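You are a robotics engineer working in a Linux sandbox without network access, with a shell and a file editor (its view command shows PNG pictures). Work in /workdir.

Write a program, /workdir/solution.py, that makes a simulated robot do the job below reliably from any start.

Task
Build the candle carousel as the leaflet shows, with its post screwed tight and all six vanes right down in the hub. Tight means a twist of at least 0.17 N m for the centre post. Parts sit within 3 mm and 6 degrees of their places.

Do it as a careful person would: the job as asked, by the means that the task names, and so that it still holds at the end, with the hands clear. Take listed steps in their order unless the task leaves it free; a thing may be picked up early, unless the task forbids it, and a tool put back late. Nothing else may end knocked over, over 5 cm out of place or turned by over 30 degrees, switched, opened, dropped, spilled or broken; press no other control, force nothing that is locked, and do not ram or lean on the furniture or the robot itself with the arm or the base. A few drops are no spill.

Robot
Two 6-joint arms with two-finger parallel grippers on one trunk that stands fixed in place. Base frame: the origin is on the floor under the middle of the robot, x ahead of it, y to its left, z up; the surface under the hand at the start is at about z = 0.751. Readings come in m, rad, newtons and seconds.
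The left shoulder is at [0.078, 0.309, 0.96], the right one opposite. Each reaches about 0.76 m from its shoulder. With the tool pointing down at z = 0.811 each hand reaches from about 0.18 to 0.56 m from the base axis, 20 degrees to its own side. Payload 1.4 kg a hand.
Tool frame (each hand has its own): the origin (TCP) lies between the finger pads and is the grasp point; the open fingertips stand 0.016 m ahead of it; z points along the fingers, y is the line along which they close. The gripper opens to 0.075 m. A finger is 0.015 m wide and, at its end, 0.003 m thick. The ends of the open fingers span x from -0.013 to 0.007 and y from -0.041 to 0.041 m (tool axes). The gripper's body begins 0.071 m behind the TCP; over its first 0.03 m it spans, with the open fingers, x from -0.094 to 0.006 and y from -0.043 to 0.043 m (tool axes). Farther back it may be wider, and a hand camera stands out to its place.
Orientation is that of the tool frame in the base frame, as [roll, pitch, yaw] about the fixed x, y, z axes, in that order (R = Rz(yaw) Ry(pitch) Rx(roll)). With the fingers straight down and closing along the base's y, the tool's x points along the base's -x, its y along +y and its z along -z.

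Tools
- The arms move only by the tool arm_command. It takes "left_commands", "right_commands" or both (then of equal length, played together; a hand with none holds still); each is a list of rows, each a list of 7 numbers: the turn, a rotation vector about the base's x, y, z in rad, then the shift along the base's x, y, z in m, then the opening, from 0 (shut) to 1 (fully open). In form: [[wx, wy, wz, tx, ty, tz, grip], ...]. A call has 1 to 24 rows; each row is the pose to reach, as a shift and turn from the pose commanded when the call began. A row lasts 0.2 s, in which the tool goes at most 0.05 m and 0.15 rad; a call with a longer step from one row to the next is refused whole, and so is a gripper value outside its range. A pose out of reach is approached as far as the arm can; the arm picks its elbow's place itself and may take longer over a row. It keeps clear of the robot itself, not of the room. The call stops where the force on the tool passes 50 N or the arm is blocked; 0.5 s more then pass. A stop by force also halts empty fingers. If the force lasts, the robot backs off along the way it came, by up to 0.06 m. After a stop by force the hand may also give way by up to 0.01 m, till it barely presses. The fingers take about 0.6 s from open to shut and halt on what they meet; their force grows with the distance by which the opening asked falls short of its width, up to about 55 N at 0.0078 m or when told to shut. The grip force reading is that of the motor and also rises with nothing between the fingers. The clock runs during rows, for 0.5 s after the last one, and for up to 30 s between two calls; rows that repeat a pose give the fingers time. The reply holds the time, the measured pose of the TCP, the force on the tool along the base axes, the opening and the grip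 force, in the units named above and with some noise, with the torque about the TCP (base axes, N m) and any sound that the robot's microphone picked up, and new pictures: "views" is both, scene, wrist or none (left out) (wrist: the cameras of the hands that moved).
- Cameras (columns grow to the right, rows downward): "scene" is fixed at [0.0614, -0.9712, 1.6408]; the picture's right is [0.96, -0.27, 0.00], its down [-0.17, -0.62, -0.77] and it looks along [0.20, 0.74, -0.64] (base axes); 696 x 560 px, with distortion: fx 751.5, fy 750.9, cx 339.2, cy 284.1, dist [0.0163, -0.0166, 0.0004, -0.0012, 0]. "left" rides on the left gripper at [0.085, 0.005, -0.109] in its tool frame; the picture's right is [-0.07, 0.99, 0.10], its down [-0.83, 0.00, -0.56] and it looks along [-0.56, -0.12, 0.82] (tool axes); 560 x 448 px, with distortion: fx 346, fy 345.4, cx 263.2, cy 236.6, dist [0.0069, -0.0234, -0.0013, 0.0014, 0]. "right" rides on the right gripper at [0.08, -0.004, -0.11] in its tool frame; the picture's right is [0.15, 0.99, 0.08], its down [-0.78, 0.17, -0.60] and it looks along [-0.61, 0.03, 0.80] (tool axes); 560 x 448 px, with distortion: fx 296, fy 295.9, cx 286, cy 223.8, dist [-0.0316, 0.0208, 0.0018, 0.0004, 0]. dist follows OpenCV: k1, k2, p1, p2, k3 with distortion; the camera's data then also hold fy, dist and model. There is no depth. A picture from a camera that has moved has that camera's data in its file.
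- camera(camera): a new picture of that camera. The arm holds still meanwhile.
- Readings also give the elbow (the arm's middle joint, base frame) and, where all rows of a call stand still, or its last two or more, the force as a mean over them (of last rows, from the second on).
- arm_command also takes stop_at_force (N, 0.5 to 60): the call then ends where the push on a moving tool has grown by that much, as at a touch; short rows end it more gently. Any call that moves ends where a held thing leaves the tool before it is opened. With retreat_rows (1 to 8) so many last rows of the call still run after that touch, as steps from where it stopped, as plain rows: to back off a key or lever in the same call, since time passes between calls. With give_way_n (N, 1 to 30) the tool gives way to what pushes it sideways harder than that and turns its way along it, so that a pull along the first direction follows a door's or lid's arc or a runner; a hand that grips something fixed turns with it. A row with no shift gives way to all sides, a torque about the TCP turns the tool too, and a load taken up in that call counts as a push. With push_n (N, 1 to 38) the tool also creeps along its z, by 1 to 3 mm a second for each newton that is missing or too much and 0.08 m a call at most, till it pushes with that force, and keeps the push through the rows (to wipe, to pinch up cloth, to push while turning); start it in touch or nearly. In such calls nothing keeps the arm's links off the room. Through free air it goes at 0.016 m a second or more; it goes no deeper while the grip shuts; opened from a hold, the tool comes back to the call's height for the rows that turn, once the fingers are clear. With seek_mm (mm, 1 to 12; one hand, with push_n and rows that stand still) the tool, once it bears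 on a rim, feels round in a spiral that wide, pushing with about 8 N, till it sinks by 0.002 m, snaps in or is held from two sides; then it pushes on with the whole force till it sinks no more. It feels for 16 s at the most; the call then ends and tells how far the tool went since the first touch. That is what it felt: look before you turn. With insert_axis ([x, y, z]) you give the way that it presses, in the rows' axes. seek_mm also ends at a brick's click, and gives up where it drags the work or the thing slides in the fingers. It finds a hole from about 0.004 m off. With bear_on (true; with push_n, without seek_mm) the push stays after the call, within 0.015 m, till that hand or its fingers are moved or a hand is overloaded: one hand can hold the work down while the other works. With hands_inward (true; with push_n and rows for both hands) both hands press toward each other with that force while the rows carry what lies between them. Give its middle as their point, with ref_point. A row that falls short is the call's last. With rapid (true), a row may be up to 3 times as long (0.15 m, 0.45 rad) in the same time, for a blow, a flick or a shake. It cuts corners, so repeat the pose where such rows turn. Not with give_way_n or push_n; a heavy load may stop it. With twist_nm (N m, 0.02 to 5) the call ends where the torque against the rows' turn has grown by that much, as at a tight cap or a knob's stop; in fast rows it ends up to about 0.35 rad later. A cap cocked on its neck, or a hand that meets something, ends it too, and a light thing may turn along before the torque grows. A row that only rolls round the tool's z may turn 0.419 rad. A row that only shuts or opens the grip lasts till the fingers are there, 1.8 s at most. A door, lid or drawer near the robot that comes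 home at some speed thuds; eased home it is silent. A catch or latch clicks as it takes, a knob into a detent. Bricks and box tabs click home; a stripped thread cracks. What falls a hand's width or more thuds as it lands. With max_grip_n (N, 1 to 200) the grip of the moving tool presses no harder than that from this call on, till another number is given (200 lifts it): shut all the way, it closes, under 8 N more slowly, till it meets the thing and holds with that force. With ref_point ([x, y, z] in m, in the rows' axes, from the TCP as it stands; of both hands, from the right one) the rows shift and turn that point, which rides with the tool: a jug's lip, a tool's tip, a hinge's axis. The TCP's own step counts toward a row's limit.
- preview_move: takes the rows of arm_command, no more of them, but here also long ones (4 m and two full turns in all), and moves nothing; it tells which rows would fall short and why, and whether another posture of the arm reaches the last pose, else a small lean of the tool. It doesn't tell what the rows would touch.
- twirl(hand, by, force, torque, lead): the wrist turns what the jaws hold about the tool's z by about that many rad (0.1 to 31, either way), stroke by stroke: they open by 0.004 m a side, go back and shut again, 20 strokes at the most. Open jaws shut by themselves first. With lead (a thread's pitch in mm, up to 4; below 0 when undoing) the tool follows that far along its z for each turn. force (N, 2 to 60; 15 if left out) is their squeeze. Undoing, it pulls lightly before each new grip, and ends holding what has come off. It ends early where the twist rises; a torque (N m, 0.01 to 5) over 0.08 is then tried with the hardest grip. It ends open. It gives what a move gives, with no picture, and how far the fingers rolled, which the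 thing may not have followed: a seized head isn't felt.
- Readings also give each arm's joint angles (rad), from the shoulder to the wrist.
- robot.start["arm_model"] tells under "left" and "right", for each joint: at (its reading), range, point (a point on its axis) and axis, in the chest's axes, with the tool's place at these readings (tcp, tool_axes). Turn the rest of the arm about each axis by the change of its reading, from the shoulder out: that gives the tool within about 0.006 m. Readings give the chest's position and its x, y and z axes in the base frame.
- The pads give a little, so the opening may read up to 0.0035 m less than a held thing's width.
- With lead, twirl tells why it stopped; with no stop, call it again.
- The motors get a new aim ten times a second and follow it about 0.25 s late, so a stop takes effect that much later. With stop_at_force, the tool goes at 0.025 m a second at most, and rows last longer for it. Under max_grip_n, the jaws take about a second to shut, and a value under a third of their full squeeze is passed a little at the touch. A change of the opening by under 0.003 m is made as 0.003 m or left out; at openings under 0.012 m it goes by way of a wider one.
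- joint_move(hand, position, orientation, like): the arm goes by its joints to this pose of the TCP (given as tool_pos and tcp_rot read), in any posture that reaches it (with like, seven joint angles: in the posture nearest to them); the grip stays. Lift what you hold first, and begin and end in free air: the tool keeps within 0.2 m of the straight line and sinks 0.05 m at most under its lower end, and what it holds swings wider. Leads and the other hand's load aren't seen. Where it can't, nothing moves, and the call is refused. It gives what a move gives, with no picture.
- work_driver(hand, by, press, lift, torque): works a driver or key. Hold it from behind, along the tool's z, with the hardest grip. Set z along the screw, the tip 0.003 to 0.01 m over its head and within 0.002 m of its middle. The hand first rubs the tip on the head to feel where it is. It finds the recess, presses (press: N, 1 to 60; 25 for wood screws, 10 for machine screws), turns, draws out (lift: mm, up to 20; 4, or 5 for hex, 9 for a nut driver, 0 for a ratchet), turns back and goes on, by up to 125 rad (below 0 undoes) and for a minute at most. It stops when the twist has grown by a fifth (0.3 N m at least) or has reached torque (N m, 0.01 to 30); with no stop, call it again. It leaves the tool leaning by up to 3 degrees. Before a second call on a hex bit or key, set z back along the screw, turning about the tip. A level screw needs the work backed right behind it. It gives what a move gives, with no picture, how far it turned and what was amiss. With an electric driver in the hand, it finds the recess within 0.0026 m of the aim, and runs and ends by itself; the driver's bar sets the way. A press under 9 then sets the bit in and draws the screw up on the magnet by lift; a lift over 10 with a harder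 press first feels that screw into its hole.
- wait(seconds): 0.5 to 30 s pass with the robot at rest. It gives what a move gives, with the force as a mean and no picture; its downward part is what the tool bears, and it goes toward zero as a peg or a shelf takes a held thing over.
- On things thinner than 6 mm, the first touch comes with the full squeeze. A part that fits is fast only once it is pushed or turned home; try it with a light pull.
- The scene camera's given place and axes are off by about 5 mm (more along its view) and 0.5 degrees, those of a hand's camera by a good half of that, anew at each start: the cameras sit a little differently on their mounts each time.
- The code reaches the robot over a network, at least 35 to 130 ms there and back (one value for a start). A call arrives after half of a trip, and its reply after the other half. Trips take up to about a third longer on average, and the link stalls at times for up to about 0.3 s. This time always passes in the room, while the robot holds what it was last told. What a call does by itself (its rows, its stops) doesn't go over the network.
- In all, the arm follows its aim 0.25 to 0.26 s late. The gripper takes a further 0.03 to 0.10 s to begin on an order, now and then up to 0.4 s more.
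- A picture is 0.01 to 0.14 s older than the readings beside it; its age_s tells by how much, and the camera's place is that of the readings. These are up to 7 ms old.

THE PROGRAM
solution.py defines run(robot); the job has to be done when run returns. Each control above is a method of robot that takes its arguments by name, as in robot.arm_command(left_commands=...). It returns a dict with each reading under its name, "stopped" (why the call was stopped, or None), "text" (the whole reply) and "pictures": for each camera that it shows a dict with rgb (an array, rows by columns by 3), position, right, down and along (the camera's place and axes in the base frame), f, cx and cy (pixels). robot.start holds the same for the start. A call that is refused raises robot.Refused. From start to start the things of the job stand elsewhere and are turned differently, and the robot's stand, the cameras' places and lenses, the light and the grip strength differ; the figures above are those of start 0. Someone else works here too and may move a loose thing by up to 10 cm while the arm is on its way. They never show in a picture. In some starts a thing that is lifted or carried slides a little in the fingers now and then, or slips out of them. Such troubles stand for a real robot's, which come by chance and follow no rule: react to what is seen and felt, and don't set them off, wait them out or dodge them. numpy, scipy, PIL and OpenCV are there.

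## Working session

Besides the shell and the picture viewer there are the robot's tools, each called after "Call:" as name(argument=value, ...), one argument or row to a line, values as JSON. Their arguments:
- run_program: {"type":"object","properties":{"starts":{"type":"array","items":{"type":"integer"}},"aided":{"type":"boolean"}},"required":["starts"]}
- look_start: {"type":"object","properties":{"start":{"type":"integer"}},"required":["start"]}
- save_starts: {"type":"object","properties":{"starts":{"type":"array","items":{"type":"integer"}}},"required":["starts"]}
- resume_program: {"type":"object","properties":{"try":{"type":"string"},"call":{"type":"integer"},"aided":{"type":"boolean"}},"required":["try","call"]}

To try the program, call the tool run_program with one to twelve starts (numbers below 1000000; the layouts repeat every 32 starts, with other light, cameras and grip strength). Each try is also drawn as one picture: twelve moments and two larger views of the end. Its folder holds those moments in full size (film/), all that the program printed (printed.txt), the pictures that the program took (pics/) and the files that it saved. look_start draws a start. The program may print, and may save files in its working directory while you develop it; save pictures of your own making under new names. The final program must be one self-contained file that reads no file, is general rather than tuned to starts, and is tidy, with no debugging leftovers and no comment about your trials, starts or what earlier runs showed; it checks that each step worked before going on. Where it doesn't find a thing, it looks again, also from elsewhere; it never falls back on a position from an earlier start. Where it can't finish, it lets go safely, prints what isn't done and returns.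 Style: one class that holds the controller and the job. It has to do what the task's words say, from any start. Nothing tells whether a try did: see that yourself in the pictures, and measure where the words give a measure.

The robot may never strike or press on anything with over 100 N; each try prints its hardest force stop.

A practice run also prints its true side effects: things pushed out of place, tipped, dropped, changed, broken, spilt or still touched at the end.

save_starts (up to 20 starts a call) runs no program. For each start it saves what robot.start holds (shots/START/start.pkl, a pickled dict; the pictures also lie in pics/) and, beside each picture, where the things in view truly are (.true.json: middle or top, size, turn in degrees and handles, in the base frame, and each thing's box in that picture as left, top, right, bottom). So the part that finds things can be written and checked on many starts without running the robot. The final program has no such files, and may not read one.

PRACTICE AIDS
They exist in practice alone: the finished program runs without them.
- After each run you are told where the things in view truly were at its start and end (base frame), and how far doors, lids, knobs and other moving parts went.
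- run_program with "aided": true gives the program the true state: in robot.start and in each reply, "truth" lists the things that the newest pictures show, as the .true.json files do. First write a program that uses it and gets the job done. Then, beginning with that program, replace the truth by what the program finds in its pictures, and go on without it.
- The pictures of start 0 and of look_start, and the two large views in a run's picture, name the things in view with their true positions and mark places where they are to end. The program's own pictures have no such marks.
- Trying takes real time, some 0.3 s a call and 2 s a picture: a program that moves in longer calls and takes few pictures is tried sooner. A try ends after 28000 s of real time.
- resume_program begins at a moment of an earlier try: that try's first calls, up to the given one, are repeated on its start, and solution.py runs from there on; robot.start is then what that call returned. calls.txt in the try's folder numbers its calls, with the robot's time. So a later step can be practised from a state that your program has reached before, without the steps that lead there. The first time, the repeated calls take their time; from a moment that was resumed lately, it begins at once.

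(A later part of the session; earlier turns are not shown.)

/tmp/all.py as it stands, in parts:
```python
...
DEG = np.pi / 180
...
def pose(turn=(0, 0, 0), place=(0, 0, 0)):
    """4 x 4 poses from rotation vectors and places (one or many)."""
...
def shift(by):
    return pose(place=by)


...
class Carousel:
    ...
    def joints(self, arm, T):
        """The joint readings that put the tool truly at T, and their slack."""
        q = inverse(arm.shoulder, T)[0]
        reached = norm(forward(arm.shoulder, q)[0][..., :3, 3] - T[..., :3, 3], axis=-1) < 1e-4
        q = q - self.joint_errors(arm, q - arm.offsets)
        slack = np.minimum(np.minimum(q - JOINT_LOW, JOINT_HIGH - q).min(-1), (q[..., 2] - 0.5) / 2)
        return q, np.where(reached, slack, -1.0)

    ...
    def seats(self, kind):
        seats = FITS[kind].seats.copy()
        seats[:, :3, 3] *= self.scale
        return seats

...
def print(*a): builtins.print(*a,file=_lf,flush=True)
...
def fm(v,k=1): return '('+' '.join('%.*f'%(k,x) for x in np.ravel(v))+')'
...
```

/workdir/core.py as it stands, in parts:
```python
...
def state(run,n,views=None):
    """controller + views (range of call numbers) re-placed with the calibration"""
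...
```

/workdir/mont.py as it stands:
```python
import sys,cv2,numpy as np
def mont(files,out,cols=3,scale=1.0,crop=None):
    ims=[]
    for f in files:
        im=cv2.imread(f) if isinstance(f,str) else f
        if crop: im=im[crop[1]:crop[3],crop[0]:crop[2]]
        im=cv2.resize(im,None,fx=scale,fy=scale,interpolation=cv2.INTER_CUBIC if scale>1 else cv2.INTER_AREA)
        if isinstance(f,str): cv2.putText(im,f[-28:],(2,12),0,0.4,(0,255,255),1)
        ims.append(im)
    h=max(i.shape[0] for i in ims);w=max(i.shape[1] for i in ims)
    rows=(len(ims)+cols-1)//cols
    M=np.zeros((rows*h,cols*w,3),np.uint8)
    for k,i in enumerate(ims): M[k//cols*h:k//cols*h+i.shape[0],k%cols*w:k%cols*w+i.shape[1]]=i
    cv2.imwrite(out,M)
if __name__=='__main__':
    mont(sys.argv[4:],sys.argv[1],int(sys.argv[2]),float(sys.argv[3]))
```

```bash
cd /workdir && cat src/o_hands.py src/f_grasps.py src/d_room.py
```

```text
    # ------------------------------------------------------------ taking hold and letting go

    def rate(self, arm, stops, opening, skip=(), least=0.005):
        """Cost of passing through the stops (each one tool pose per way): the tighter reach and room, the higher."""
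        slack = self.joints(arm, np.array(stops))[1].min(0)
        costs, within, blocks = np.full(len(slack), np.inf), slack > 0.03, self.obstacles(arm, skip)
        room = np.min([self.clearance(arm, T[within], opening, loaded=False, blocks=blocks) for T in stops], axis=0)
        costs[within] = np.where(room > least, 0.05 / slack[within] + 0.012 / room.clip(least, 0.025), np.inf)
        return costs

    def best_grasp(self, offers, moves=()):
        """The cheapest grasp on offer (arm, thing, grasps) by which the thing can make these moves; None if none can."""
        best = Record(cost=np.inf)
        for arm, thing, grasps in offers:
            poses = thing.T @ grasps.T
            costs = grasps.costs + self.rate(arm, [poses, poses @ shift(-HOVER * Z)], grasps.opening)
            for T in self.letdowns:
                costs += 3 * np.exp(-apart(T, poses, 30, 30) ** 2)
            fair = costs < best.cost
            if len(moves) and fair.any():
                costs[fair] += self.rate(arm, [move @ poses[fair] for move in moves], grasps.width, [thing]) / 2
            k = costs.argmin()
            if costs[k] < best.cost:
                best = Record(cost=costs[k], arm=arm, thing=thing, T=grasps.T[k], width=grasps.width,
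                              opening=grasps.opening, relays=int(grasps.costs[k] / RELAY))
        return best if best.cost < np.inf else None

    def locate(self, arm, thing):
        """Sees exactly where the thing is, as this arm reckons."""
        view, start, tries = self.look(arm), thing.T, []
        thing.doubt = doubt(0.7, 6, 8, 4) if thing is self.base else doubt(4, 6, 8, 5)
        for reach in (0, 30):
            thing.T = start
            slide_onto(view, thing, thing.shape.pieces[0].stuff, reach)
            if self.refine([view], thing, ROUGH):
                tries.append(dict(vars(thing)))
        vars(thing).update(max(tries, key=lambda t: t["support"], default={"T": start}))
        self.log = view, start  # dev
        if not tries:
            raise Setback(f"the {thing.kind} isn't where it was seen")

    def reach_for(self, offers, moves=()):
        """Puts open fingers round the best of the offers, looking on the way; returns the grasp."""
        for _ in range(2):
            grasp = self.best_grasp(offers, moves)
            if not grasp:
                raise Setback(f"no hand can take hold of the {offers[0][1].kind}")
            arm, thing = grasp.arm, grasp.thing
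            arm.aiming = thing.T @ grasp.T
            self.travel(arm, arm.aiming @ shift(-HOVER * Z), grasp.opening)
            self.locate(arm, thing)
            if apart(arm.aiming, thing.T @ grasp.T, 5, 10) < 1:
                break
            offers = [offer for offer in offers if offer[0] is arm and offer[1] is thing]
        self.glide(arm, thing.T @ grasp.T @ shift(-0.02 * Z), 0.004)
        self.locate(arm, thing)
        self.glide(arm, thing.T @ grasp.T @ shift(-0.01 * Z), 0.003)
        self.settle(arm, thing.T @ grasp.T, 0.8 * MM)
        if norm((self.tool(arm) - self.aim(arm))[:3, 3]) > 3 * MM:
            raise Setback(f"the fingers don't get round the {thing.kind}")
        return grasp

    def holds(self, arm):
        return 0.4 * MM < self.width(arm) < arm.grasp.width + 2 * MM

    def take(self, grasp, squeeze):
        """Closes the fingers on the thing."""
        arm = grasp.arm
        arm.grasp = grasp
        self.grip(arm, 0, squeeze)
        if not self.holds(arm):
            self.grip(arm, grasp.opening)
            raise Setback(f"the fingers missed the {grasp.thing.kind}")
        arm.load, arm.hold = grasp.thing, inv(self.tool(arm)) @ grasp.thing.T

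    def let_go(self, arm, play=0.009):
        """Opens the fingers a little and draws the hand back."""
        if arm.push:
            self.ease_off(arm)
        if arm.opening == 0:
            self.grip(arm, min(self.width(arm) + play + 1.5 * MM, OPEN))
        arm.load = arm.aiming = None
        poses = self.aim(arm) @ shift(np.linspace(-0.001, -0.035, 13)[:, None] * Z)
        count = np.argmax(np.r_[self.joints(arm, poses)[1] < -0.015, True])
        if count:
            self.follow(arm, poses[:count], lead=1)
        arm.droop = np.zeros(6)

    def see_hold(self, arm):
        """Sees that the load sits between the fingers as it was taken, or else how it has slid."""
        view, part, tries = self.look(arm), arm.load, []
        if part.kind == "vane" and self.width(arm) < 6 * MM < arm.grasp.width:  # the stem has rolled flat
            arm.hold = arm.hold @ pose(wrap(heading(arm.hold[1, 1:3]), np.pi) * X)
        self.log = view, view.tool @ arm.hold  # dev
        for spreads, passes, bonus in ((doubt(0.5, 0.5, 0.5), FINE, 0.15), (doubt(10, 5, 4), ROUGH[:1] + ROUGH, 0)):
            part.T, part.doubt = view.tool @ arm.hold, spreads
            if self.holds(arm) and self.refine([view], part, passes):
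                tries.append((part.match + bonus, part.T))
        if not tries:
            raise Setback(f"the {part.kind} isn't in the fingers as it was taken")
        part.T = max(tries, key=lambda t: t[0])[1]
        arm.hold = inv(view.tool) @ part.T

    def meeting_poses(self, giver):
        """Tool poses in which an arm can hold a part out to the other one, high over the table."""
        place = self.base.T[:3, 3] * [1, 0, 1] + 0.32 * Z
        yaw, lean, roll = grid([-25, 0, 25], [30, 55, 80], np.arange(-90, 91, 30)).T * DEG
        poses = shift(place) @ hand_turn(heading(place - giver.shoulder) + yaw, lean) @ pose(roll[:, None] * Z)
        return poses[self.joints(giver, poses)[1] > 0.08]

    def passable(self, giver, grasps, kind):
        """For each grasp, whether the other hand can take the part straight from it as it is to be fitted."""
        taker, first = self.other(giver), self.grasps[kind][0]
        finals = first.T[(abs(first.lean - FITS[kind].leans[1]) < 8) & (first.yaw % 45 == 0)]
        takes = inv(grasps.T[:96])[:, None] @ finals  # further grasps only go round a round part
        balls = hand_balls(first.opening, taker.mount)
        places = balls[:, :3] @ np.swapaxes(takes[..., :3, :3], 2, 3) + takes[..., None, :3, 3]
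        given, taken = np.nonzero((distance(hand_blocks(grasps.width), places) - balls[:, 3]).min(2) > 0.014)
        gives = self.meeting_poses(giver)[:, None]
        takes = gives @ takes[given, taken]
        aside = ((takes - gives) @ np.r_[-WRIST_TO_TCP, 1])[..., 1] * np.sign(taker.shoulder[1])
        ways = ((inverse(taker.shoulder, takes)[1] > 0.2) & (aside > 0.12)).sum(0)
        return np.resize(np.isin(np.arange(96), given[ways > 1]), len(grasps.T))

    def offers(self, arms, parts):
        """All grasps of loose parts; each hand-over that is needed before the part can be fitted costs RELAY."""
        result, kind = [], parts[0].kind
        first, (least, best, most) = self.grasps[kind][0], FITS[kind].leans
        for arm in arms:
            toward = heading(self.base.T[:3, 3] - arm.shoulder)
            seat = self.seats(kind)[0] if kind == "vane" else shift(self.seats(kind)[0, 2, 3] * Z)
            seats = pose((toward - first.yaw * DEG)[:, None] * Z, self.base.T[:3, 3]) @ seat
            seats[:, 2, 3] += self.host(kind).T[2, 3] - self.base.T[2, 3]
            slack = self.joints(arm, shift([[0 * Z], [0.035 * Z]]) @ seats @ first.T)[1].min(0)
            fits = (first.lean >= least) & (first.lean <= most) & (slack > 0.08) & np.isfinite(first.costs)
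            direct = abs(first.lean - best) / 40 + 0.1 / slack.clip(0.08)
            direct += 1.5 * (kind == "vane") * (first.yaw > 0)  # that way round, the blade hides the hub
            for grasps in self.grasps[kind]:
                costs = grasps.costs + RELAY * ~self.passable(arm, grasps, kind)
                priced = Record(**{**vars(grasps), "costs": np.where(fits & (grasps is first), direct, costs)})
                result += [(arm, part, priced) for part in parts]
        return result

    def pick(self, kind):
        """Picks up the loose part of this kind that is easiest to get; returns the arm."""
        parts = self.loose(kind)
        if not parts:
            raise Setback(f"no loose {kind} is in sight")
        free = [part for part in parts if not self.covered(part)]
        offers, moves = self.offers(self.arms, free or parts), [shift(LIFT * Z)]
        for wider in (0, 0.02, 0.04):
            self.fence_in(wider)
            grasp = self.best_grasp(offers, moves)
            if grasp and (grasp.relays < 2 or wider):
                break
        if grasp and kind == "vane":
            fitter = self.other(grasp.arm) if grasp.relays % 2 else grasp.arm
            self.turn_hub(fitter, HAND_DOWN if grasp.relays else grasp.T, 62)
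        grasp = self.reach_for(offers, moves)
        arm, start = grasp.arm, self.aim(grasp.arm)
        self.take(grasp, min(FITS[kind].squeeze, 40))
        grasp.thing.rest = grasp.thing.T
        for height in (LIFT / 2, LIFT):
            self.glide(arm, shift(height * Z) @ start, 0.0016, shake=0.3)
            if self.aim(arm)[2, 3] - self.tool(arm)[2, 3] > 0.008:
                self.glide(arm, start, 0.002, shake=0.3)
                self.grip(arm, grasp.opening)
                raise Setback(f"the {kind} sticks")
        self.see_hold(arm)
        arm.aiming = None
        return arm

    def covered(self, part):
        """Whether another loose part lies over this one."""
        blocks = [b for other in self.around(part) if other.kind in SITES for b in placed(other.blocks, other.T)]
        dots = apply(part.T, block_dots(part.blocks, 0.006))
        return distance(blocks, dots + np.arange(0.006, LIFT, 0.002)[:, None, None] * Z, 0.001).min() < 0

    def hand_over(self, giver):
        """Holds the load out over the table, where the other hand takes it by a better grasp; returns that arm."""
        taker, part, meant = self.other(giver), giver.load, giver.meant
        offers, poses = self.offers([taker], [part]), self.meeting_poses(giver)
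        poses, costs = poses[self.clearance(giver, poses) > 0.025], []
        for T in poses:
            giver.meant, part.T = self.joints(giver, T)[0], T @ giver.hold
            costs.append(getattr(self.best_grasp(offers), "cost", np.inf))
        giver.meant, part.T = meant, self.tool(giver) @ giver.hold
        if not np.isfinite(costs).any():
            raise Setback(f"the {part.kind} can't be handed over")
        self.travel(giver, poses[np.argmin(costs)])
        self.settle(giver, self.aim(giver), 2 * MM)
        self.see_hold(giver)
        self.take(self.reach_for(offers), min(FITS[part.kind].squeeze, 40))
        self.let_go(giver, 0.018)
        self.park(giver)
        self.see_hold(taker)
        taker.aiming = None
        return taker

    def put_down(self, arm):
        """Sets the load down on a free spot of the table, the way up that it was found."""
        part = arm.load
        places = PLACES[::8, ::8][self.area[::8, ::8]]
        places = places[(apply(inv(self.bench), places)[:, 0] > 0.08) & (norm(places - arm.shoulder * [1, 1, 0], axis=1) < 0.6)]
        lie = shift(-part.rest[:3, 3]) @ part.rest
        lie[2, 3] = self.table - apply(lie, block_dots(part.blocks))[:, 2].min()
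        poses = (pose(np.arange(12)[:, None, None] * 30 * DEG * Z, places) @ lie @ inv(arm.hold)).reshape(-1, 4, 4)
        slack = self.joints(arm, poses)[1]
        above = self.choose(arm, shift(0.02 * Z) @ poses[slack > 0.08], -slack[slack > 0.08], 0.019)
        self.travel(arm, above)
        self.glide(arm, shift(-0.021 * Z) @ above, 0.001)
        self.let_go(arm, 0.018)

# ---------------------------------------------------------------- grasps

HAND_DOWN = pose(np.pi * Y)
HOVER, LIFT = 0.045, 0.035
RELAY = 4.0

# Where the fingers may close: place, roll of their closing line about x, width, depth between them, cost.
SITES = {"post": [((0, 0, 104), 0, 2 * POST_R, 9, RELAY), ((0, 0, 50), 0, 13, 6, RELAY)],
         "candle": [((0, 0, 57), 0, 2 * CANDLE_R, 9, RELAY), ((0, 0, 14), 0, 2 * CANDLE_R, 4, RELAY)],
         "hub": [((0, 0, 15), 0, 2 * HUB_R, 7, RELAY)],
         "vane": [((8, 0, 2), 0, 3.8, 5, RELAY), ((24, 0, 0), 0, 3.8, 3, RELAY + 0.5),
                  ((16, 0, 0), 90, 2 * STEM_HALF, 3, RELAY + 1), ((74, 0, 0), 30, 42.1, 6, RELAY),
                  ((68, 13, 7.5), 120, 2, 4, RELAY), ((68, -13, -7.5), 120, 2, 4, RELAY),
                  *[((16, 0, 0), side * roll, width, 5, RELAY + 3)
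                    for roll, width in ((22, 8), (45, 11), (68, 12.4)) for side in (-1, 1)]]}


def hand_turn(yaw, pitch=0.0):
    """Tool orientations: fingers down, camera looking toward yaw, then leaned ahead."""
    yaw, pitch = (np.asarray(a, float)[..., None] for a in (yaw, pitch))
    return pose(yaw * Z) @ pose(-pitch * Y) @ HAND_DOWN


def make_grasps(site, scale, round_, leans=(-180, 179), play=0.018):
    """Tool poses that close on a site, in its part's frame; a round part can be taken from all sides."""
    place, roll, width, depth, cost = site
    yaw, lean = grid(np.arange(0, 360, 15 if round_ else 180), np.arange(leans[0], leans[1] + 1, 7.5)).T
    T = (pose(roll * DEG * X, np.array(place) * scale) @ hand_turn(yaw * DEG, lean * DEG)
         @ shift(np.array([0.3 * depth, 0, depth - 16]) * MM))
    return Record(T=T, yaw=yaw, lean=lean, costs=np.full(len(T), float(cost)), width=width * scale,
                  opening=min(width * scale + play, OPEN))


def part_grasps(kind, blocks, scale):
    """A loose part's grasps, site by site; those whose fingers would close on more than the site are barred."""
    families, dots = [make_grasps(site, scale, kind != "vane") for site in SITES[kind]], block_dots(blocks, 0.005)
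    for grasps in families:
        x, y, z = np.moveaxis((dots - grasps.T[:, None, :3, 3]) @ grasps.T[:, :3, :3], 2, 0) / MM
        caught = (z < 18) & (x < 7) & (x > 0.85 * z - 23) & (abs(y) > grasps.width / MM / 2 + 1)
        grasps.costs[caught.any(1)] = np.inf
    return families


# ---------------------------------------------------------------- clearance

def block(low, high, round_=0.0, T=np.eye(4), scale=1.0):
    """A box between two corners in the frame T, its upright edges rounded."""
    low, high = np.array(low) * scale, np.array(high) * scale
    return Record(T=T @ shift((low + high) / 2), half=(high - low) / 2, round=round_ * scale)


def column(radius, low, high, centre=(0, 0), scale=1.0):
    x, y = centre[:2]
    return block((x - radius, y - radius, low), (x + radius, y + radius, high), radius, scale=scale)


def part_blocks(scale):
    """The parts as obstacles."""
    base = [column(BASE_R, 0, BASE_TOP, scale=scale)] + [column(CUP_R, 0, CUP_TOP, cup, scale) for cup in CUPS]
    post = [column(*size, scale=scale) for size in ((13, 0, 14), (7, 14, 78), (POST_R, 78, POST_TOP), (2, 0, PIN_TOP))]
    boards = {kind: [block(low, high, scale=scale) for low, high, _ in boxes] for kind, boxes in BOARDS.items()}
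    return {"base": base, "post": post, **boards,
            "leaflet": [block((-0.215, 0, -0.2), (0.215, 0.335, 0.004), T=LEAFLET_SHEET)],
            "candle": [column(CANDLE_R, 0, CANDLE_TOP + 6, scale=scale)],
            "hub": [column(HUB_R, 0, HUB_TOP, scale=scale)],
            "vane": [block((-5, -2, -STEM_HALF), (36, 2, STEM_HALF), scale=scale),
                     block((-5, -2, -TAB_DEPTH), (5, 2, 0), scale=scale),
                     block((31, -15, -1), (55, 15, 1), T=pose(30 * DEG * X), scale=scale),
                     block((50, -21, -1), (BLADE_END, 21, 1), 7, pose(30 * DEG * X), scale)]}


def placed(blocks, T):
    return [Record(T=T @ b.T, half=b.half, round=b.round) for b in blocks]


def distance(blocks, points, far=0.06):
    """Distance of each point from the nearest block, up to far."""
    flat = points.reshape(-1, 3)
    columns = np.ascontiguousarray(flat.T)
    result = np.full(len(flat), far)
    for b in blocks:
        span = abs(b.T[:3, :3]) @ b.half + far
        near = np.flatnonzero(abs(columns[2] - b.T[2, 3]) < span[2])
        for axis in (1, 0):
            near = near[abs(columns[axis, near] - b.T[axis, 3]) < span[axis]]
        p = abs((flat[near] - b.T[:3, 3]) @ b.T[:3, :3]) - b.half + [b.round, b.round, 0]
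        side = np.hypot(*np.maximum(p[:, :2], 0).T) + np.minimum(np.maximum(p[:, 0], p[:, 1]), 0) - b.round
        d = np.hypot(np.maximum(side, 0), np.maximum(p[:, 2], 0)) + np.minimum(np.maximum(side, p[:, 2]), 0)
        result[near] = np.minimum(result[near], d)
    return result.reshape(points.shape[:-1])


def block_dots(blocks, pitch=0.012):
    """Points that fill the blocks."""
    dots = []
    for b in blocks:
        p = grid(*[np.linspace(-h, h, int(2 * h / pitch) + 2) for h in b.half])
        core = p[:, :2].clip(b.round - b.half[:2], b.half[:2] - b.round)
        p[:, :2] = core + unit(p[:, :2] - core) * np.minimum(norm(p[:, :2] - core, axis=1), b.round)[:, None]
        dots.append(apply(b.T, p))
    return np.vstack(dots)


def hand_blocks(opening):
    """Gripper and camera as an obstacle, in the tool frame."""
    wide = opening / 2
    return [block((-.03, -wide - .009, -.02), (.006, wide + .009, .016)),
            block((-.095, -wide - .028, -.092), (.008, wide + .028, -.02)),
            block((-.08, -.045, -.2), (0, .045, -.06)), block((0, -.025, -.145), (.115, .025, -.098))]


def hand_balls(opening, camera):
    """Gripper and camera as balls (x, y, z, radius) in the tool frame; the fingertips need less room than the rest."""
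    cuts = ((16, -6.7, 2.8, 2), (8, -13.5, 4.4, 3), (0, -20, 6, 4), (-11, -29.5, 8.4, 4),
            (-25, -44, 14, 5), (-40, -64, 20, 6), (-55, -94, 26, 7))
    fingers = [[x, side * (opening / MM / 2 + y), z, min(-2.5 - z / 4, 0)] for z, back, thick, count in cuts
               for x in np.linspace(back, 5.5, count) for y in (0, thick) for side in (-1, 1)]
    body = [[x, y, -77, 16] for x in (-82, -56, -31, -6) for y in (-30, 0, 30)]
    body += [[-44, 0, z, 32] for z in (-110, -140, -170)]
    lens = apply(camera, [0, 0, -0.014])
    rod = np.c_[np.linspace([-0.016, 0, -0.12], lens, 7), [0.007] * 6 + [0.021]]
    return np.vstack([np.array(fingers + body) * MM, rod])
```

```bash
cd /workdir && cat src/b_shapes.py dev.py core.py t8.py x2.py sm lr gp.py
```

```text
# ---------------------------------------------------------------- shapes

BASE_R, BASE_TOP, WASHER_TOP, STUD_TOP = 70, 16.6, 20.2, 28.6
CUP_FLOOR, CUP_TOP, CUP_R, CUP_BORE = 17.6, 31.25, 9.7, 7.2
CUPS = 48.05 * unit(np.array([[1., 1, 0], [-1, 1, 0], [-1, -1, 0], [1, -1, 0]]))
POST_R, POST_TOP, PIN_TOP = 11, 120.9, 145.8
CANDLE_R, CANDLE_TOP = 5.82, 68.8
HUB_R, HUB_TOP, SLOT_R, SLOT_DEPTH = 24, 24.1, 15.35, 15.8
STEM_HALF, TAB_DEPTH, BLADE_END = 5.9, 23.4, 81.7
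BOARDS = {"vane board": [((-120, -129.5, 0), (120, 129.5, 5), "slate"), ((-110, -102, 5), (-87, 102, 30), "pale"),
                         ((7, -102, 5), (30, 102, 30), "pale")],
          "post board": [((-120, -129.5, 0), (120, 129.5, 10.5), "pale"), ((-94, -97, 10.5), (94, -60, 27), "brown")]}
LEAFLET_SHEET = pose(54.4 * DEG * X, -0.0965 * Y)


def ring(radius, z, centre=(0, 0), count=32):
    a = np.arange(count) * 2 * np.pi / count
    return np.c_[centre[0] + radius * np.cos(a), centre[1] + radius * np.sin(a), np.full(count, z)]


def lathe(*profile, centre=(0, 0), count=32):
    return np.vstack([ring(radius, z, centre, count) for radius, z in profile])


def make_shape(pieces, marks=(), scale=MM):
    """A shape from convex pieces (corners, stuff) and flat marks on them (corners, stuff, sign).

    A mark's sign is 1 where the stuff lies inside it and -1 where it lies around it.
    """
    items = [Record(corners=c * scale, stuff=stuff, sign=1) for c, stuff in pieces]
    for item in items:
        item.planes = np.unique(ConvexHull(item.corners).equations.round(6), axis=0)
        item.centre = (item.corners.min(0) + item.corners.max(0)) / 2
        item.radius = norm(item.corners - item.centre, axis=1).max()
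    return Record(pieces=items, marks=[Record(corners=c * scale, stuff=s, sign=g) for c, s, g in marks])


def part_shapes(scale):
    """The shapes of the carousel's parts at this scale (metres per nominal millimetre)."""
    cups = [(lathe((CUP_R, BASE_TOP), (CUP_R, CUP_TOP), centre=c), "brass") for c in CUPS]
    rims = [(ring(r, CUP_TOP, c), "brass", sign) for c in CUPS for r, sign in ((CUP_R, 1), (CUP_BORE, -1))]
    disc = lathe((BASE_R, 2.9), (BASE_R, 11.8), (65, 16.3), count=72)
    washer = lathe((12.75, BASE_TOP), (12.75, WASHER_TOP))
    post = [(lathe((12.95, 0), (12.95, 7.8), (10.5, 11.3)), "brown"),
            (lathe((10.5, 11.3), (6.85, 27.7)), "brown"),
            (lathe((6.85, 27.7), (6.72, 75.6)), "brown"),
            (lathe((6.72, 75.6), (POST_R, 88.2), (POST_R, POST_TOP - 3), (7, POST_TOP)), "brown"),
            (lathe((1.5, POST_TOP), (1.5, PIN_TOP), count=8), None)]
    candle = lathe((5.3, 0), (CANDLE_R, 1.8), (CANDLE_R, CANDLE_TOP - 2.4), (4.1, CANDLE_TOP), count=24)
    hub = lathe((HUB_R - .8, 0), (HUB_R, .8), (HUB_R, HUB_TOP - .8), (HUB_R - .8, HUB_TOP), count=60)
    slot = grid([SLOT_R - 5.25, SLOT_R + 5.25], [-2.33, 2.33], [HUB_TOP])
    slots = [(apply(pose(k * 60 * DEG * Z), slot), "dark", 1) for k in range(6)]
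    corner = np.linspace(104.6, 0, 7) * DEG
    half = np.vstack([[31.1, 10.2], np.c_[BLADE_END - 7.4 + 7.4 * np.cos(corner), 13.75 + 7.4 * np.sin(corner)]])
    blade = np.array([[x, y * side, z] for x, y in half for side in (-1, 1) for z in (-0.7, 0.7)])
    vane = [apply(pose(30 * DEG * X), blade), grid([-4.6, 36], [-1.9, 1.9], [-STEM_HALF, STEM_HALF]),
            grid([-4.6, 4.6], [-1.9, 1.9], [-TAB_DEPTH, STEM_HALF])]
    sheet = apply(LEAFLET_SHEET, grid([-0.21, 0.21], [0, 0.326], [-0.002, 0]))
    return {"base": make_shape([(disc, "blue"), (washer, "brass")] + cups, rims, scale),
            "post": make_shape(post, (), scale),
            "candle": make_shape([(candle, "red")], (), scale),
            "hub": make_shape([(hub, "ruddy")], slots, scale),
            "vane": make_shape([(corners, "pale") for corners in vane], (), scale),
            "leaflet": make_shape([(sheet, "white")], (), 1.0),
            **{kind: make_shape([(grid(*zip(low, high)), stuff) for low, high, stuff in boxes], (), scale)
               for kind, boxes in BOARDS.items()}}


def joined(shape, part, T):
    """The shape with a part added at T."""
    pieces = make_shape([(apply(T, piece.corners), piece.stuff) for piece in part.pieces], (), 1.0).pieces
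    return Record(pieces=shape.pieces + pieces, marks=shape.marks)


def gripper_shape(opening):
    """Fingers and body of a gripper, in its tool frame."""
    cuts = np.array([[[5.3, 0, 16], [5.3, 2.6, 16], [-6.7, 0, 16], [-6.7, 2.6, 16]],
                     [[4.8, 0, -11], [4.8, 8.4, -11], [-29.5, .5, -11], [-29.5, 8.4, -11]],
                     [[6.2, 3, -58], [6.2, 26.2, -58], [-80, 6.4, -58], [-80, 26.2, -58]]]) + Y * opening / MM / 2
    fingers = [(cuts[k:k + 2].reshape(-1, 3) * [1, side, 1], "dark") for k in (0, 1) for side in (-1, 1)]
    wide = max(45, opening / MM / 2 + 30)
    return make_shape(fingers + [(grid([-95, 9], [-wide, wide], [-92, -57]), None),
                                 (grid([-72, -16], [-28, 28], [-200, -92]), None)])



# ================================================================ development only
import pickle,time,builtins,os,traceback,sys
np.set_printoptions(precision=3,suppress=True,linewidth=200,legacy='1.25')
_lf=open('out.txt','w')
def print(*a): builtins.print(*a,file=_lf,flush=True)
def mm(v): return (np.asarray(v)*1e3).round(1)
def fm(v,k=1): return '('+' '.join('%.*f'%(k,x) for x in np.ravel(v))+')'
def tw(T): t=twist(T);return '%sd %smm'%(fm(t[:3]/DEG),fm(t[3:]*1e3))
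NAMES={'base':'carousel base','post':'centre post','hub':'vane hub','candle':'candle','vane':'wooden vane','leaflet':'leaflet','post board':'post board','vane board':'vane board'}
CEN={'post':[0,0,72.8],'hub':[0,0,12],'candle':[0,0,37],'vane':[38.3,0,-5.5],'base':[0,0,15.5]}
class Spy:
    def __init__(s,r): s.r=r;s.start=r.start;s.Refused=r.Refused;s.n=0;s.truth={};s.t=0;s.last_truth=[];s.note(r.start)
    def note(s,r):
        s.t=r.get('time',s.t)
        if r.get('truth') is not None and r.get('pictures'): s.last_truth=r['truth']
    def __getattr__(s,k):
        def f(**kw):
            s.n+=1;r=getattr(s.r,k)(**kw);s.note(r)
            ex=[l for l in r['text'].split('\n') if l and not l.startswith(('time','left_','right_','chest','stops so far','taken','left joints','right joints'))]
            if ex:print('  !#%d'%s.n,k,' | '.join(ex)[:260])
            return r
        return f
class Stop(Exception):pass
class Dev(Carousel):
    limit=99
    def __init__(s,robot):
        Carousel.__init__(s,Spy(robot));os.makedirs('views',exist_ok=True)
    def say(s,*a): print('#%d t%.0f'%(s.robot.n,s.robot.t),*a)
    def look(s,arm):
        v=Carousel.look(s,arm);v.n=s.robot.n;v.truth=s.robot.last_truth
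        pickle.dump(dict(rgb=v.rgb,valid=np.packbits(v.valid>0),focal=v.focal,centre=v.centre,T=v.T,tool=v.tool,told=v.told,side=arm.side,opening=v.opening,white=arm.white,other=(s.width(s.other(arm)),v.hands[1].T),truth=v.truth,scale=s.scale,table=s.table,things=s.things),open('views/%04d.pkl'%v.n,'wb'))
        return v
    def true(s,name,near=None):
        L=[t for t in s.robot.last_truth if t['name'].endswith(name) and 'centre' in t]
        if near is not None:L.sort(key=lambda t:norm(np.array(t['centre'])-near))
        return L
    def vs(s,t,TR=None):
        c=s.spot(t,CEN.get(t.kind,[0,0,0]));L=[u for u in TR or s.robot.last_truth if u['name'].endswith(NAMES[t.kind]) and 'centre' in u]
        if not L:return ''
        u=min(L,key=lambda u:norm(u['centre']-c))
        return 'err%s tilt %.0f/%d'%(fm((c-u['centre'])*1e3,0),angle(t.T[:3,2],Z)/DEG,u['tilt'])+(' dyaw %.0f'%(wrap(heading(t.T[:3,0])-u['yaw']*DEG)/DEG) if t.kind=='vane' else '')
    def check(s,tag):
        s.say('CHECKPOINT',tag);pickle.dump({**{k:v for k,v in vars(s).items() if k not in('robot','reply','log')},'n':s.robot.n,'last_reply':{k:v for k,v in s.reply.items() if k!='pictures'}},open('state_%d.pkl'%s.robot.n,'wb'))
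    def st(s,arm):
        T=s.tool(arm);A=s.aim(arm)
        return 'lag%s F%s w%.1f'%(fm((T[:3,3]-A[:3,3])*1e3),fm(s.reply[arm.side+'_ft_force'],0),s.reply[arm.side+'_width']*1e3)
    def snap(s,view,things,tag,**k): cv2.imwrite('views/%04d_%s.jpg'%(view.n,tag),draw(view,things,text='%d %s'%(view.n,tag),**k),[1,92])
    def calibrate(s,V):
        s.log=None
        try:Carousel.calibrate(s,V)
        finally:s.say('cal',s.log,'scale %.3f'%(s.scale*1e3),[round(b['size'][0]/.14,3) for b in s.true('base')],s.vs(s.base))
    def make_map(s,V):
        try:Carousel.make_map(s,V)
        finally:
            TR=[t for v in V for t in v.truth];s.say('map',len(s.things),'missing',{k:n for k in FITS for n in [s.lacking(k)-sum(t.kind==k and t not in s.stand() for t in s.things)] if n},'edge %.2f'%s.bench[0,3],'base',fm(s.base.T[:3,3],3),'%.2f'%s.base.match)
            for t in s.things:
                if t.kind in SITES and(t.T[2,2]<.99 or t.match<.7):print('     ',t.kind,fm(middle(t),2),'%.2f'%t.match,s.vs(t,TR))
    def locate(s,arm,t):
        s.log=None
        try:Carousel.locate(s,arm,t)
        finally:
            if s.log:s.say(' locate',t.kind,tw(inv(s.log[1])@t.T),'m%.2f'%t.match,s.vs(t));s.snap(s.log[0],[t],'loc',pad=25)
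    def see_hold(s,arm):
        t=arm.load
        try:Carousel.see_hold(s,arm)
        finally:s.say(' held',tw(inv(s.log[1])@t.T),'m%.2f'%getattr(t,'match',0),s.st(arm));s.snap(s.log[0],[t],'held',pad=25)
    def reach_for(s,offers,moves=()):
        g=Carousel.reach_for(s,offers,moves);s.say('grasp',g.arm.side,g.thing.kind,'cost %.1f'%g.cost,'r%d'%g.relays,'w%.0f'%(g.width*1e3),'lean %.0f'%(angle(g.T[:3,2],-Z)/DEG),'slack %.2f'%s.joints(g.arm,s.aim(g.arm))[1],s.st(g.arm));return g
    def take(s,g,f):
        try:Carousel.take(s,g,f)
        except Setback:s.say(' take',s.st(g.arm));raise
    def choose_seat(s,arm):
        r=Carousel.choose_seat(s,arm);s.say('seat',arm.load.number,'cost %.1f'%s.log);return r
    def measure(s,arm,t):
        h=s.host(t.kind)
        try:return Carousel.measure(s,arm,t)
        finally:
            o=inv(h.T@t.seat)@t.T;f=apply(o,FITS[t.kind].foot*s.scale*Z);b=s.true('base')
            s.say('  meas',t.kind,'h%.1f'%(o[2,3]*1e3),fm(f[:2]*1e3),fm(twist(o)[:3]/DEG if t.kind=='vane' else o[:2,2]/DEG),'m%.2f %.2f'%(t.match,h.match),s.st(arm),*['B%s %d %d'%(fm(np.array(u['centre'][:2])*1e3,0),u['yaw'],u['tilt']) for u in b],*['P%d'%u['yaw'] for u in s.true(NAMES['post' if t.kind=='post' else 'hub'])[:t.kind in('post','vane')]])
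            for v in s.log:s.snap(v,[t,h],'meas',pad=15)
    def stroke(s,arm,*a):
        r=Carousel.stroke(s,arm,*a);s.say('stroke %.2f'%r);return r
    def tighten(s,arm,stroke):
        r=Carousel.tighten(s,arm,stroke);s.say('tighten',fm(s.log,2));return r
    def on_setback(s):
        s.say('   at',' > '.join(f.name for f in traceback.extract_tb(sys.exc_info()[2])[1:]));s.check('setback');Dev.limit-=1
        if Dev.limit<=0:raise Stop()
    def persist(s,task,*a):
        name=task.__name__
        if not a:
            if name in vars(s).setdefault('passed',[]):return
        s.check(name+' '+' '.join(a))
        if s.until and s.until(s,name,*a):raise Stop()
        Carousel.persist(s,task,*a);s.passed.append(name)
def draw(view,things,size=420,others=(),full=False,pad=12,text=None):
    U=[project(view,apply(t.T,outline(view,t,[o for o in [*things,*others] if o is not t]+view.hands,2)[0])) for t in things]
    uv=np.vstack(U+[np.zeros((0,2))]);ins=(uv>0).all(1)&(uv<view.valid.shape[::-1]).all(1)
    lo,hi=(np.zeros(2),np.array(view.valid.shape[::-1],float)) if full or not ins.any() else (uv[ins].min(0)-pad,uv[ins].max(0)+pad)
    k=size/(hi-lo).max()
    im=cv2.warpAffine(view.rgb[...,::-1],np.array([[k,0,-lo[0]*k],[0,k,-lo[1]*k]]),(size,int(size*0.8) if full else size),flags=cv2.INTER_CUBIC).clip(0,255).astype(np.uint8)
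    for j,u in enumerate(U):
        for p in ((u-lo)*k).clip(-1e4,1e4): cv2.circle(im,tuple((p*16).astype(int)),11 if k>1.5 else 5,[(255,255,0),(255,0,255),(0,255,0)][j%3],-1,cv2.LINE_AA,4)
    if text:cv2.putText(im,text,(2,12),0,0.42,(0,0,0),3);cv2.putText(im,text,(2,12),0,0.42,(0,255,255),1)
    return im
class _U(pickle.Unpickler):
    def find_class(s,m,n): return Record if n in('Record','SimpleNamespace') else super().find_class(m,n)
import types as _t
Record.__reduce__=lambda s:(_t.SimpleNamespace,(),{k:v for k,v in vars(s).items() if k!='log'})
def resume(robot,path):
    s=Dev.__new__(Dev);s.robot=Spy(robot);s.reply=robot.start;os.makedirs('views',exist_ok=True);vars(s).update(_U(open('/workdir/runs/'+path,'rb')).load());s.robot.n=s.n
    s.set_scale(s.scale);reshape(s)
    for a in s.arms:vars(a).setdefault('push',0.0)
    return s
def reshape(s):
    for t in s.things:t.shape,t.blocks=s.shapes[t.kind],s.blocks[t.kind]
    for k,L in s.fitted.items():
        for i in L if k!='hub' else ():h=s.host(k);h.shape=joined(h.shape,s.shapes[k],s.seats(k)[i]);h.blocks=h.blocks+placed(s.blocks[k],s.seats(k)[i])
def go(robot,state=None,until=None,limit=99,recover=False,cls=None):
    Dev.limit=limit;s=resume(robot,state) if state else (cls or Dev)(robot);Dev.until=staticmethod(until) if until else None;t=time.time();c=time.process_time()
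    try:
        if recover:s.free_hands(True);s.survey(1.5)
        s.build()
    except Stop:pass
    except Exception:print(traceback.format_exc())
    s.say('END real %.0f cpu %.0f'%(time.time()-t,time.process_time()-c),{k:len(v) for k,v in s.fitted.items()});return s
import glob,os
_src=''.join(open(_f).read() for _f in sorted(glob.glob('/workdir/src/[a-y]_*.py')))+open('/workdir/dev.py').read().replace("_lf=open('out.txt','w')","_lf=sys.stdout")
open('/tmp/all.py','w').write(_src);exec(compile(_src,'/tmp/all.py','exec'))
from mont import mont
def rundir(run): return glob.glob('/workdir/runs/%s'%(run if '_' in run else run+'*'))[0]
def loadf(f):
    v=Record(**_U(open(f,'rb')).load());v.n=int(f.split('/')[-1][:-4])
    if v.valid.ndim==1:v.valid=np.unpackbits(v.valid).reshape(v.rgb.shape[:2])
    v.valid=v.valid.astype(np.float32);v.maps=colour_maps(v.rgb,v.white)
    v.hands=[Record(shape=gripper_shape(v.opening),T=v.tool),Record(shape=gripper_shape(v.other[0]),T=v.other[1])];return v
def load(run,n): return loadf(rundir(run)+'/views/%04d.pkl'%n)
def state(run,n,views=None):
    """controller + views (range of call numbers) re-placed with the calibration"""
    D=rundir(run);s=Carousel.__new__(Carousel);vars(s).update(_U(open(D+'/state_%s.pkl'%n,'rb')).load());s.set_scale(s.scale);V=[];TR={};s.reply=getattr(s,'last_reply',None)
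    for f in sorted(glob.glob(D+'/views/*.pkl')):
        if views and views[0]<=int(f.split('/')[-1][:-4])<=views[1]:
            v=loadf(f);v.arm=getattr(s,v.side);v.white=v.arm.white;v.maps=colour_maps(v.rgb,v.white);s.place_view(v);V.append(v)
            for t in v.truth or []:
                if 'centre' in t:TR[(t['name'],tuple(t['centre']))]=t
    return s,V,list(TR.values())
def bgr(v): return v.rgb[...,::-1].astype(np.uint8).copy()
def named(TR,n): return [t for t in TR if t['name'].endswith(n)]
def grey(m,size=None):
    im=cv2.cvtColor((m*255).clip(0,255).astype(np.uint8),cv2.COLOR_GRAY2BGR);return cv2.resize(im,(size,int(size*.8)),interpolation=cv2.INTER_AREA) if size else im
from core import *
for run,n in (('035_start23',991),('035_start19',939),('035_start1',948),('034_start7',1004)):
    s,V,TR=state(run,n);H=s.hub.T;o=[]
    for a in s.arms:a.load=None;a.meant=s.parked(a)
    s.letdowns=[];s.fence_in()
    for fitted in ([0],[0,1,2,3,4]):
        s.fitted['vane']=fitted;reshape(s)
        for arm in s.arms:
            r=''
            for th in range(0,360,30):
                s.hub.T=H@pose(th*DEG*Z);way=1 if th%60 else -1
                gaps = pose(way * 30 * DEG * Z) @ s.seats("vane")[fitted]
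                offers = [x for x in s.handles(s.hub, [(T, ((19, 0, 0), 0, 0, 1, 0)) for T in gaps], (0, 30), play=1 * MM) if x[0] is arm]
                by,idle=way*65,way*17;moves = np.vstack([s.swing(by + idle, pace=2.5), s.swing(-idle, by + idle)])
                g=s.best_grasp(offers,moves[-4::-12]);r+=str(int(g.cost)) if g else '-'
            o.append(r)
    arm=s.left;s.fitted['vane']=[1,2,3,4,5];reshape(s)
    for arm in s.arms:
        G=s.grasps['vane'][0];arm.load=s.make_thing('vane',np.eye(4));arm.grasp=G
        for yaw in (0,180):
            arm.hold=inv(G.T[(G.yaw==yaw)&(G.lean==22.5)][0]);A=[]
            for th in range(0,360,10):
                s.hub.T=H@pose(th*DEG*Z)
                if s.choose_seat(arm):A.append(s.askew(arm,s.over_seat(arm,0)[None])[0]/DEG)
            o.append('%s%d:%s'%(arm.side[0],yaw,fm([min(A),max(A)],0) if A else '-'))
        arm.load=None
    print(run,fm(s.base.T[:2,3],2),*o)
s,V,TR=state('035_start19',916);reshape(s);giver=[a for a in s.arms if a.load][0];taker=s.other(giver);part=giver.load;print(giver.side,giver.grasp.width,len(s.letdowns))
offers,P=s.offers([taker],[part]),s.meeting_poses(giver);print(len(P),(s.clearance(giver,P)>.025).sum(),[(a.side,fm(g.lean[g.costs<4],0)) for a in s.arms for g in [s.offers([a],[part])[0][2]]])
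class Exp(Dev):
    def build(s):
        for task in (s.get_bearings,s.tune_arms):s.persist(task)
        s.host=lambda k:Record(T=s.base.T@s.seats('hub')[0]);s.place_stand=lambda *a:None;s.check=lambda tag:s.say('CHECKPOINT',tag)
        G=s.grasps['vane'];O=s.offers
        for fam in ((8,9),(10,11),(6,7),(8,9)):
            parts=s.loose('vane');parts=[p for p in parts if p.T[2,2]<.95] or parts
            def offers(arms,P):
                return O(arms,P) if len(arms)==1 else [o for i,o in enumerate(O(arms,parts)) if i//len(parts)%len(G) in fam]
            s.offers=offers
            try:
                s.say('family',fam);arm=s.fetch('vane')
                s.put_down(arm);s.park(arm);s.survey(1)
            except Setback as e:
                print('Setback:',e);s.on_setback();s.free_hands(False);s.survey(1)

def run(robot):
    go(robot,limit=5,cls=Exp if int(os.getcwd().split("start")[-1])>1000 else Dev)
#!/usr/bin/env python3
# sm [RUN] : summary per start
import sys,glob,re,os
R=sys.argv[1] if len(sys.argv)>1 else sorted(os.listdir('/workdir/runs'))[-1][:3]
for d in sorted(glob.glob('/workdir/runs/%s*'%R),key=lambda d:int(d.split('start')[1])):
    L=open(d+'/out.txt').read().split('\n');o=[];step=''
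    for i,l in enumerate(L):
        m=re.match(r'#(\d+) t\d+ CHECKPOINT (\w+) ?(\w*)',l)
        if m and m[2]!='setback':step=m[3] or m[2]
        if l.startswith('Setback'):o.append('   %s %s: %s [%s]'%(L[i+1].split()[0],step,l[9:90],' '.join(L[i+1].split(' at ')[1].split(' > ')[-3:])))
        if l.startswith('Traceback'):o+=['   '+x for x in L[i:i+40] if x and not x.startswith('#')][-4:]
    e=[l for l in L if ' END ' in l]
    print(os.path.basename(d),re.sub(r"['{}:,]",'',e[0]) if e else 'NO END '+L[-2][:80],'relay',sum(bool(re.search('grasp.*vane.* r[12] ',l)) for l in L));
    if o:print('\n'.join(o))
#!/usr/bin/env python3
# lr RUN lo hi [regex to drop]
import sys,glob,re
n=0
for l in open(glob.glob('/workdir/runs/%s'%sys.argv[1])[0]+'/out.txt'):
    m=re.match(r'\s*!?#(\d+)',l);n=int(m[1]) if m else n
    if int(sys.argv[2])<=n<=int(sys.argv[3]) and 'CHECKPOINT setback' not in l and not(len(sys.argv)>4 and re.search(sys.argv[4],l)):print(re.sub(r' +',' ',re.sub(r' t\d+| B\(.*\) \S+ \d+','',l.rstrip()))[:150])
from core import *
def named_blocks(s,arm):
    B=[('table',block((-1,-2,0),(2,2,s.table))),('trunk',column(0.06,0,2,(-0.04,0))),('chest',block((-0.1,-0.48,0),(0.155,0.48,arm.shoulder[2]-0.085))),('sh',column(0.06,0,arm.shoulder[2]+0.1,arm.shoulder))]
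    B+=[('fence%d'%i,b) for i,b in enumerate(s.fences)]
    for j,t in enumerate(s.things): B+=[('%s%d.%d'%(t.kind,j,i),b) for i,b in enumerate(placed(t.blocks,t.T))]
    return B+[('other',b) for i,b in enumerate(s.arm_blocks(s.other(arm),s.aim(s.other(arm))))]
def why(s,p):
    print(p.kind,s.things.index(p),fm(middle(p),3),'rpy',fm(Rotation.from_matrix(p.T[:3,:3]).as_euler('xyz')/DEG,0))
    for i,(arm,t,g) in enumerate(s.offers(s.arms,[p])):
        B=named_blocks(s,arm);P=np.array([p.T@g.T,p.T@g.T@shift(-HOVER*Z),shift(LIFT*Z)@p.T@g.T]);sl=s.joints(arm,P)[1].min(0);K=np.flatnonzero((sl>.03)&np.isfinite(g.costs))
        if not len(K):continue
        R=np.array([s.clearance(arm,P[j,K],g.opening,loaded=False) for j in range(3)])
        o=[]
        for k in np.argsort(-R.min(0))[:2]:
            j=R[:,k].argmin();r=[s.clearance(arm,P[j,K[k]][None],g.opening,loaded=False,blocks=[b])[0] for n,b in B]
            o.append('y%d l%d c%.1f %.1f %s@%d'%(g.yaw[K[k]],g.lean[K[k]],g.costs[K[k]],R[j,k]*1e3,B[np.argmin(r)][0],j))
        print('  ',arm.side,i%len(s.grasps[p.kind]),o)
if __name__=='__main__':
    s,V,TR=state(sys.argv[1],sys.argv[2]);reshape(s);t=time.time();O=s.offers(s.arms,s.loose(sys.argv[3])[:1]);print(time.time()-t,[int((g.costs<2*RELAY).sum()) for a,p,g in O])
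    for p in s.loose(sys.argv[3]):why(s,p)
```

```bash
cd /workdir && export OMP_NUM_THREADS=1 && ls runs/035_start19 | head -20; grep -h "map " runs/035_start{1,8,19,23}/out.txt | cut -c1-110 | head -30; grep -rl "hangs over" runs/*/*.txt | head; cat > t9.py <<'E'
from core import *
s,V,TR=state('035_start19',939);arm=s.left;G=s.grasps['vane'][0];print(s.table,s.scale,arm.shoulder,s.hub.T[:3,3])
for d in np.arange(.34,.56,.02):
    o=[]
    for lean in (15,22.5,30):
        g=G.T[(G.yaw==0)&(G.lean==lean)][0];r=[]
        for ask in (0,30,60):
            home=pose(ask*DEG*Z,[arm.shoulder[0]+d,arm.shoulder[1],s.hub.T[2,3]])@s.seats('vane')[0]@g
            r.append(s.joints(arm,np.array([home,shift(.031*Z)@home,home@shift(-.03*Z)]))[1].min())
        o.append(fm(r,2))
    print('%.2f'%d,*o)
E
python3 t9.py
```

```text
calls.txt
film
film.png
out.txt
pics
printed.txt
solution.py
state_0.pkl
state_135.pkl
state_392.pkl
state_433.pkl
state_473.pkl
state_535.pkl
state_56.pkl
state_582.pkl
state_644.pkl
state_690.pkl
state_71.pkl
state_739.pkl
state_825.pkl
#57 t87 map 16 missing {} edge 0.32 base (0.496 -0.042 0.754) 0.77
#133 t236 map 16 missing {} edge 0.32 base (0.428 -0.007 0.758) 0.75
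#698 t1270 map 11 missing {} edge 0.32 base (0.458 -0.005 0.758) 0.88
#912 t1669 map 9 missing {} edge 0.32 base (0.460 -0.007 0.756) 0.86
#56 t91 map 14 missing {'vane': 2} edge 0.36 base (0.539 0.137 0.747) 0.87
#137 t265 map 15 missing {'vane': 1} edge 0.36 base (0.476 0.066 0.745) 0.81
#171 t327 map 16 missing {} edge 0.36 base (0.476 0.065 0.745) 0.86
#527 t1005 map 13 missing {'vane': 2} edge 0.36 base (0.473 0.065 0.745) 0.84
#562 t1074 map 14 missing {'vane': 1} edge 0.36 base (0.473 0.064 0.745) 0.86
#597 t1142 map 13 missing {'vane': 2} edge 0.36 base (0.473 0.064 0.746) 0.85
#841 t1616 map 10 missing {'vane': 1} edge 0.36 base (0.473 0.061 0.743) 0.91
#889 t1713 map 8 missing {'vane': 3} edge 0.36 base (0.471 0.061 0.744) 0.92
#937 t1826 map 9 missing {'vane': 2} edge 0.36 base (0.471 0.061 0.744) 0.92
#1116 t2172 map 10 missing {'vane': 1} edge 0.36 base (0.472 0.061 0.744) 0.88
#1167 t2281 map 10 missing {'vane': 1} edge 0.36 base (0.476 0.064 0.745) 0.88
#1218 t2387 map 11 missing {} edge 0.36 base (0.475 0.061 0.745) 0.90
#1290 t2537 map 11 missing {} edge 0.36 base (0.475 0.064 0.744) 0.89
#56 t89 map 16 missing {} edge 0.38 base (0.534 -0.097 0.747) 0.90
#135 t256 map 16 missing {} edge 0.38 base (0.492 -0.035 0.746) 0.79
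#509 t942 map 14 missing {} edge 0.38 base (0.492 -0.028 0.745) 0.87
#57 t87 map 14 missing {'vane': 2} edge 0.34 base (0.511 -0.121 0.757) 0.82
#134 t242 map 14 missing {'vane': 2} edge 0.34 base (0.460 -0.060 0.754) 0.76
#168 t305 map 14 missing {'vane': 2} edge 0.34 base (0.460 -0.061 0.754) 0.77
#202 t379 map 15 missing {'vane': 1} edge 0.34 base (0.459 -0.057 0.754) 0.80
#890 t1675 map 9 missing {'vane': 1} edge 0.34 base (0.475 -0.057 0.754) 0.93
#941 t1758 map 8 missing {'vane': 2} edge 0.34 base (0.473 -0.054 0.752) 0.92
#975 t1815 map 10 missing {} edge 0.34 base (0.475 -0.056 0.753) 0.94
0.746251137621039 0.0011126710957409908 [0.06 0.3  0.96] [ 0.499 -0.027  0.908]
0.34 (0.36 0.32 0.23) (0.54 0.48 0.32) (0.66 0.63 0.40)
0.36 (0.33 0.30 0.21) (0.52 0.46 0.30) (0.62 0.60 0.39)
0.38 (0.29 0.26 0.17) (0.48 0.44 0.27) (0.57 0.55 0.37)
0.40 (0.25 0.22 0.13) (0.42 0.41 0.24) (0.53 0.50 0.34)
0.42 (0.19 0.16 0.07) (0.36 0.34 0.19) (0.48 0.45 0.30)
0.44 (0.10 0.07 -0.02) (0.29 0.27 0.13) (0.42 0.39 0.26)
0.46 (-1.00 -1.00 -1.00) (0.20 0.18 0.03) (0.35 0.32 0.19)
0.48 (-1.00 -1.00 -1.00) (0.08 0.04 -1.00) (0.28 0.24 0.09)
0.50 (-1.00 -1.00 -1.00) (-1.00 -1.00 -1.00) (0.19 0.14 -1.00)
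0.52 (-1.00 -1.00 -1.00) (-1.00 -1.00 -1.00) (0.06 -0.05 -1.00)
0.54 (-1.00 -1.00 -1.00) (-1.00 -1.00 -1.00) (-1.00 -1.00 -1.00)
0.56 (-1.00 -1.00 -1.00) (-1.00 -1.00 -1.00) (-1.00 -1.00 -1.00)
```

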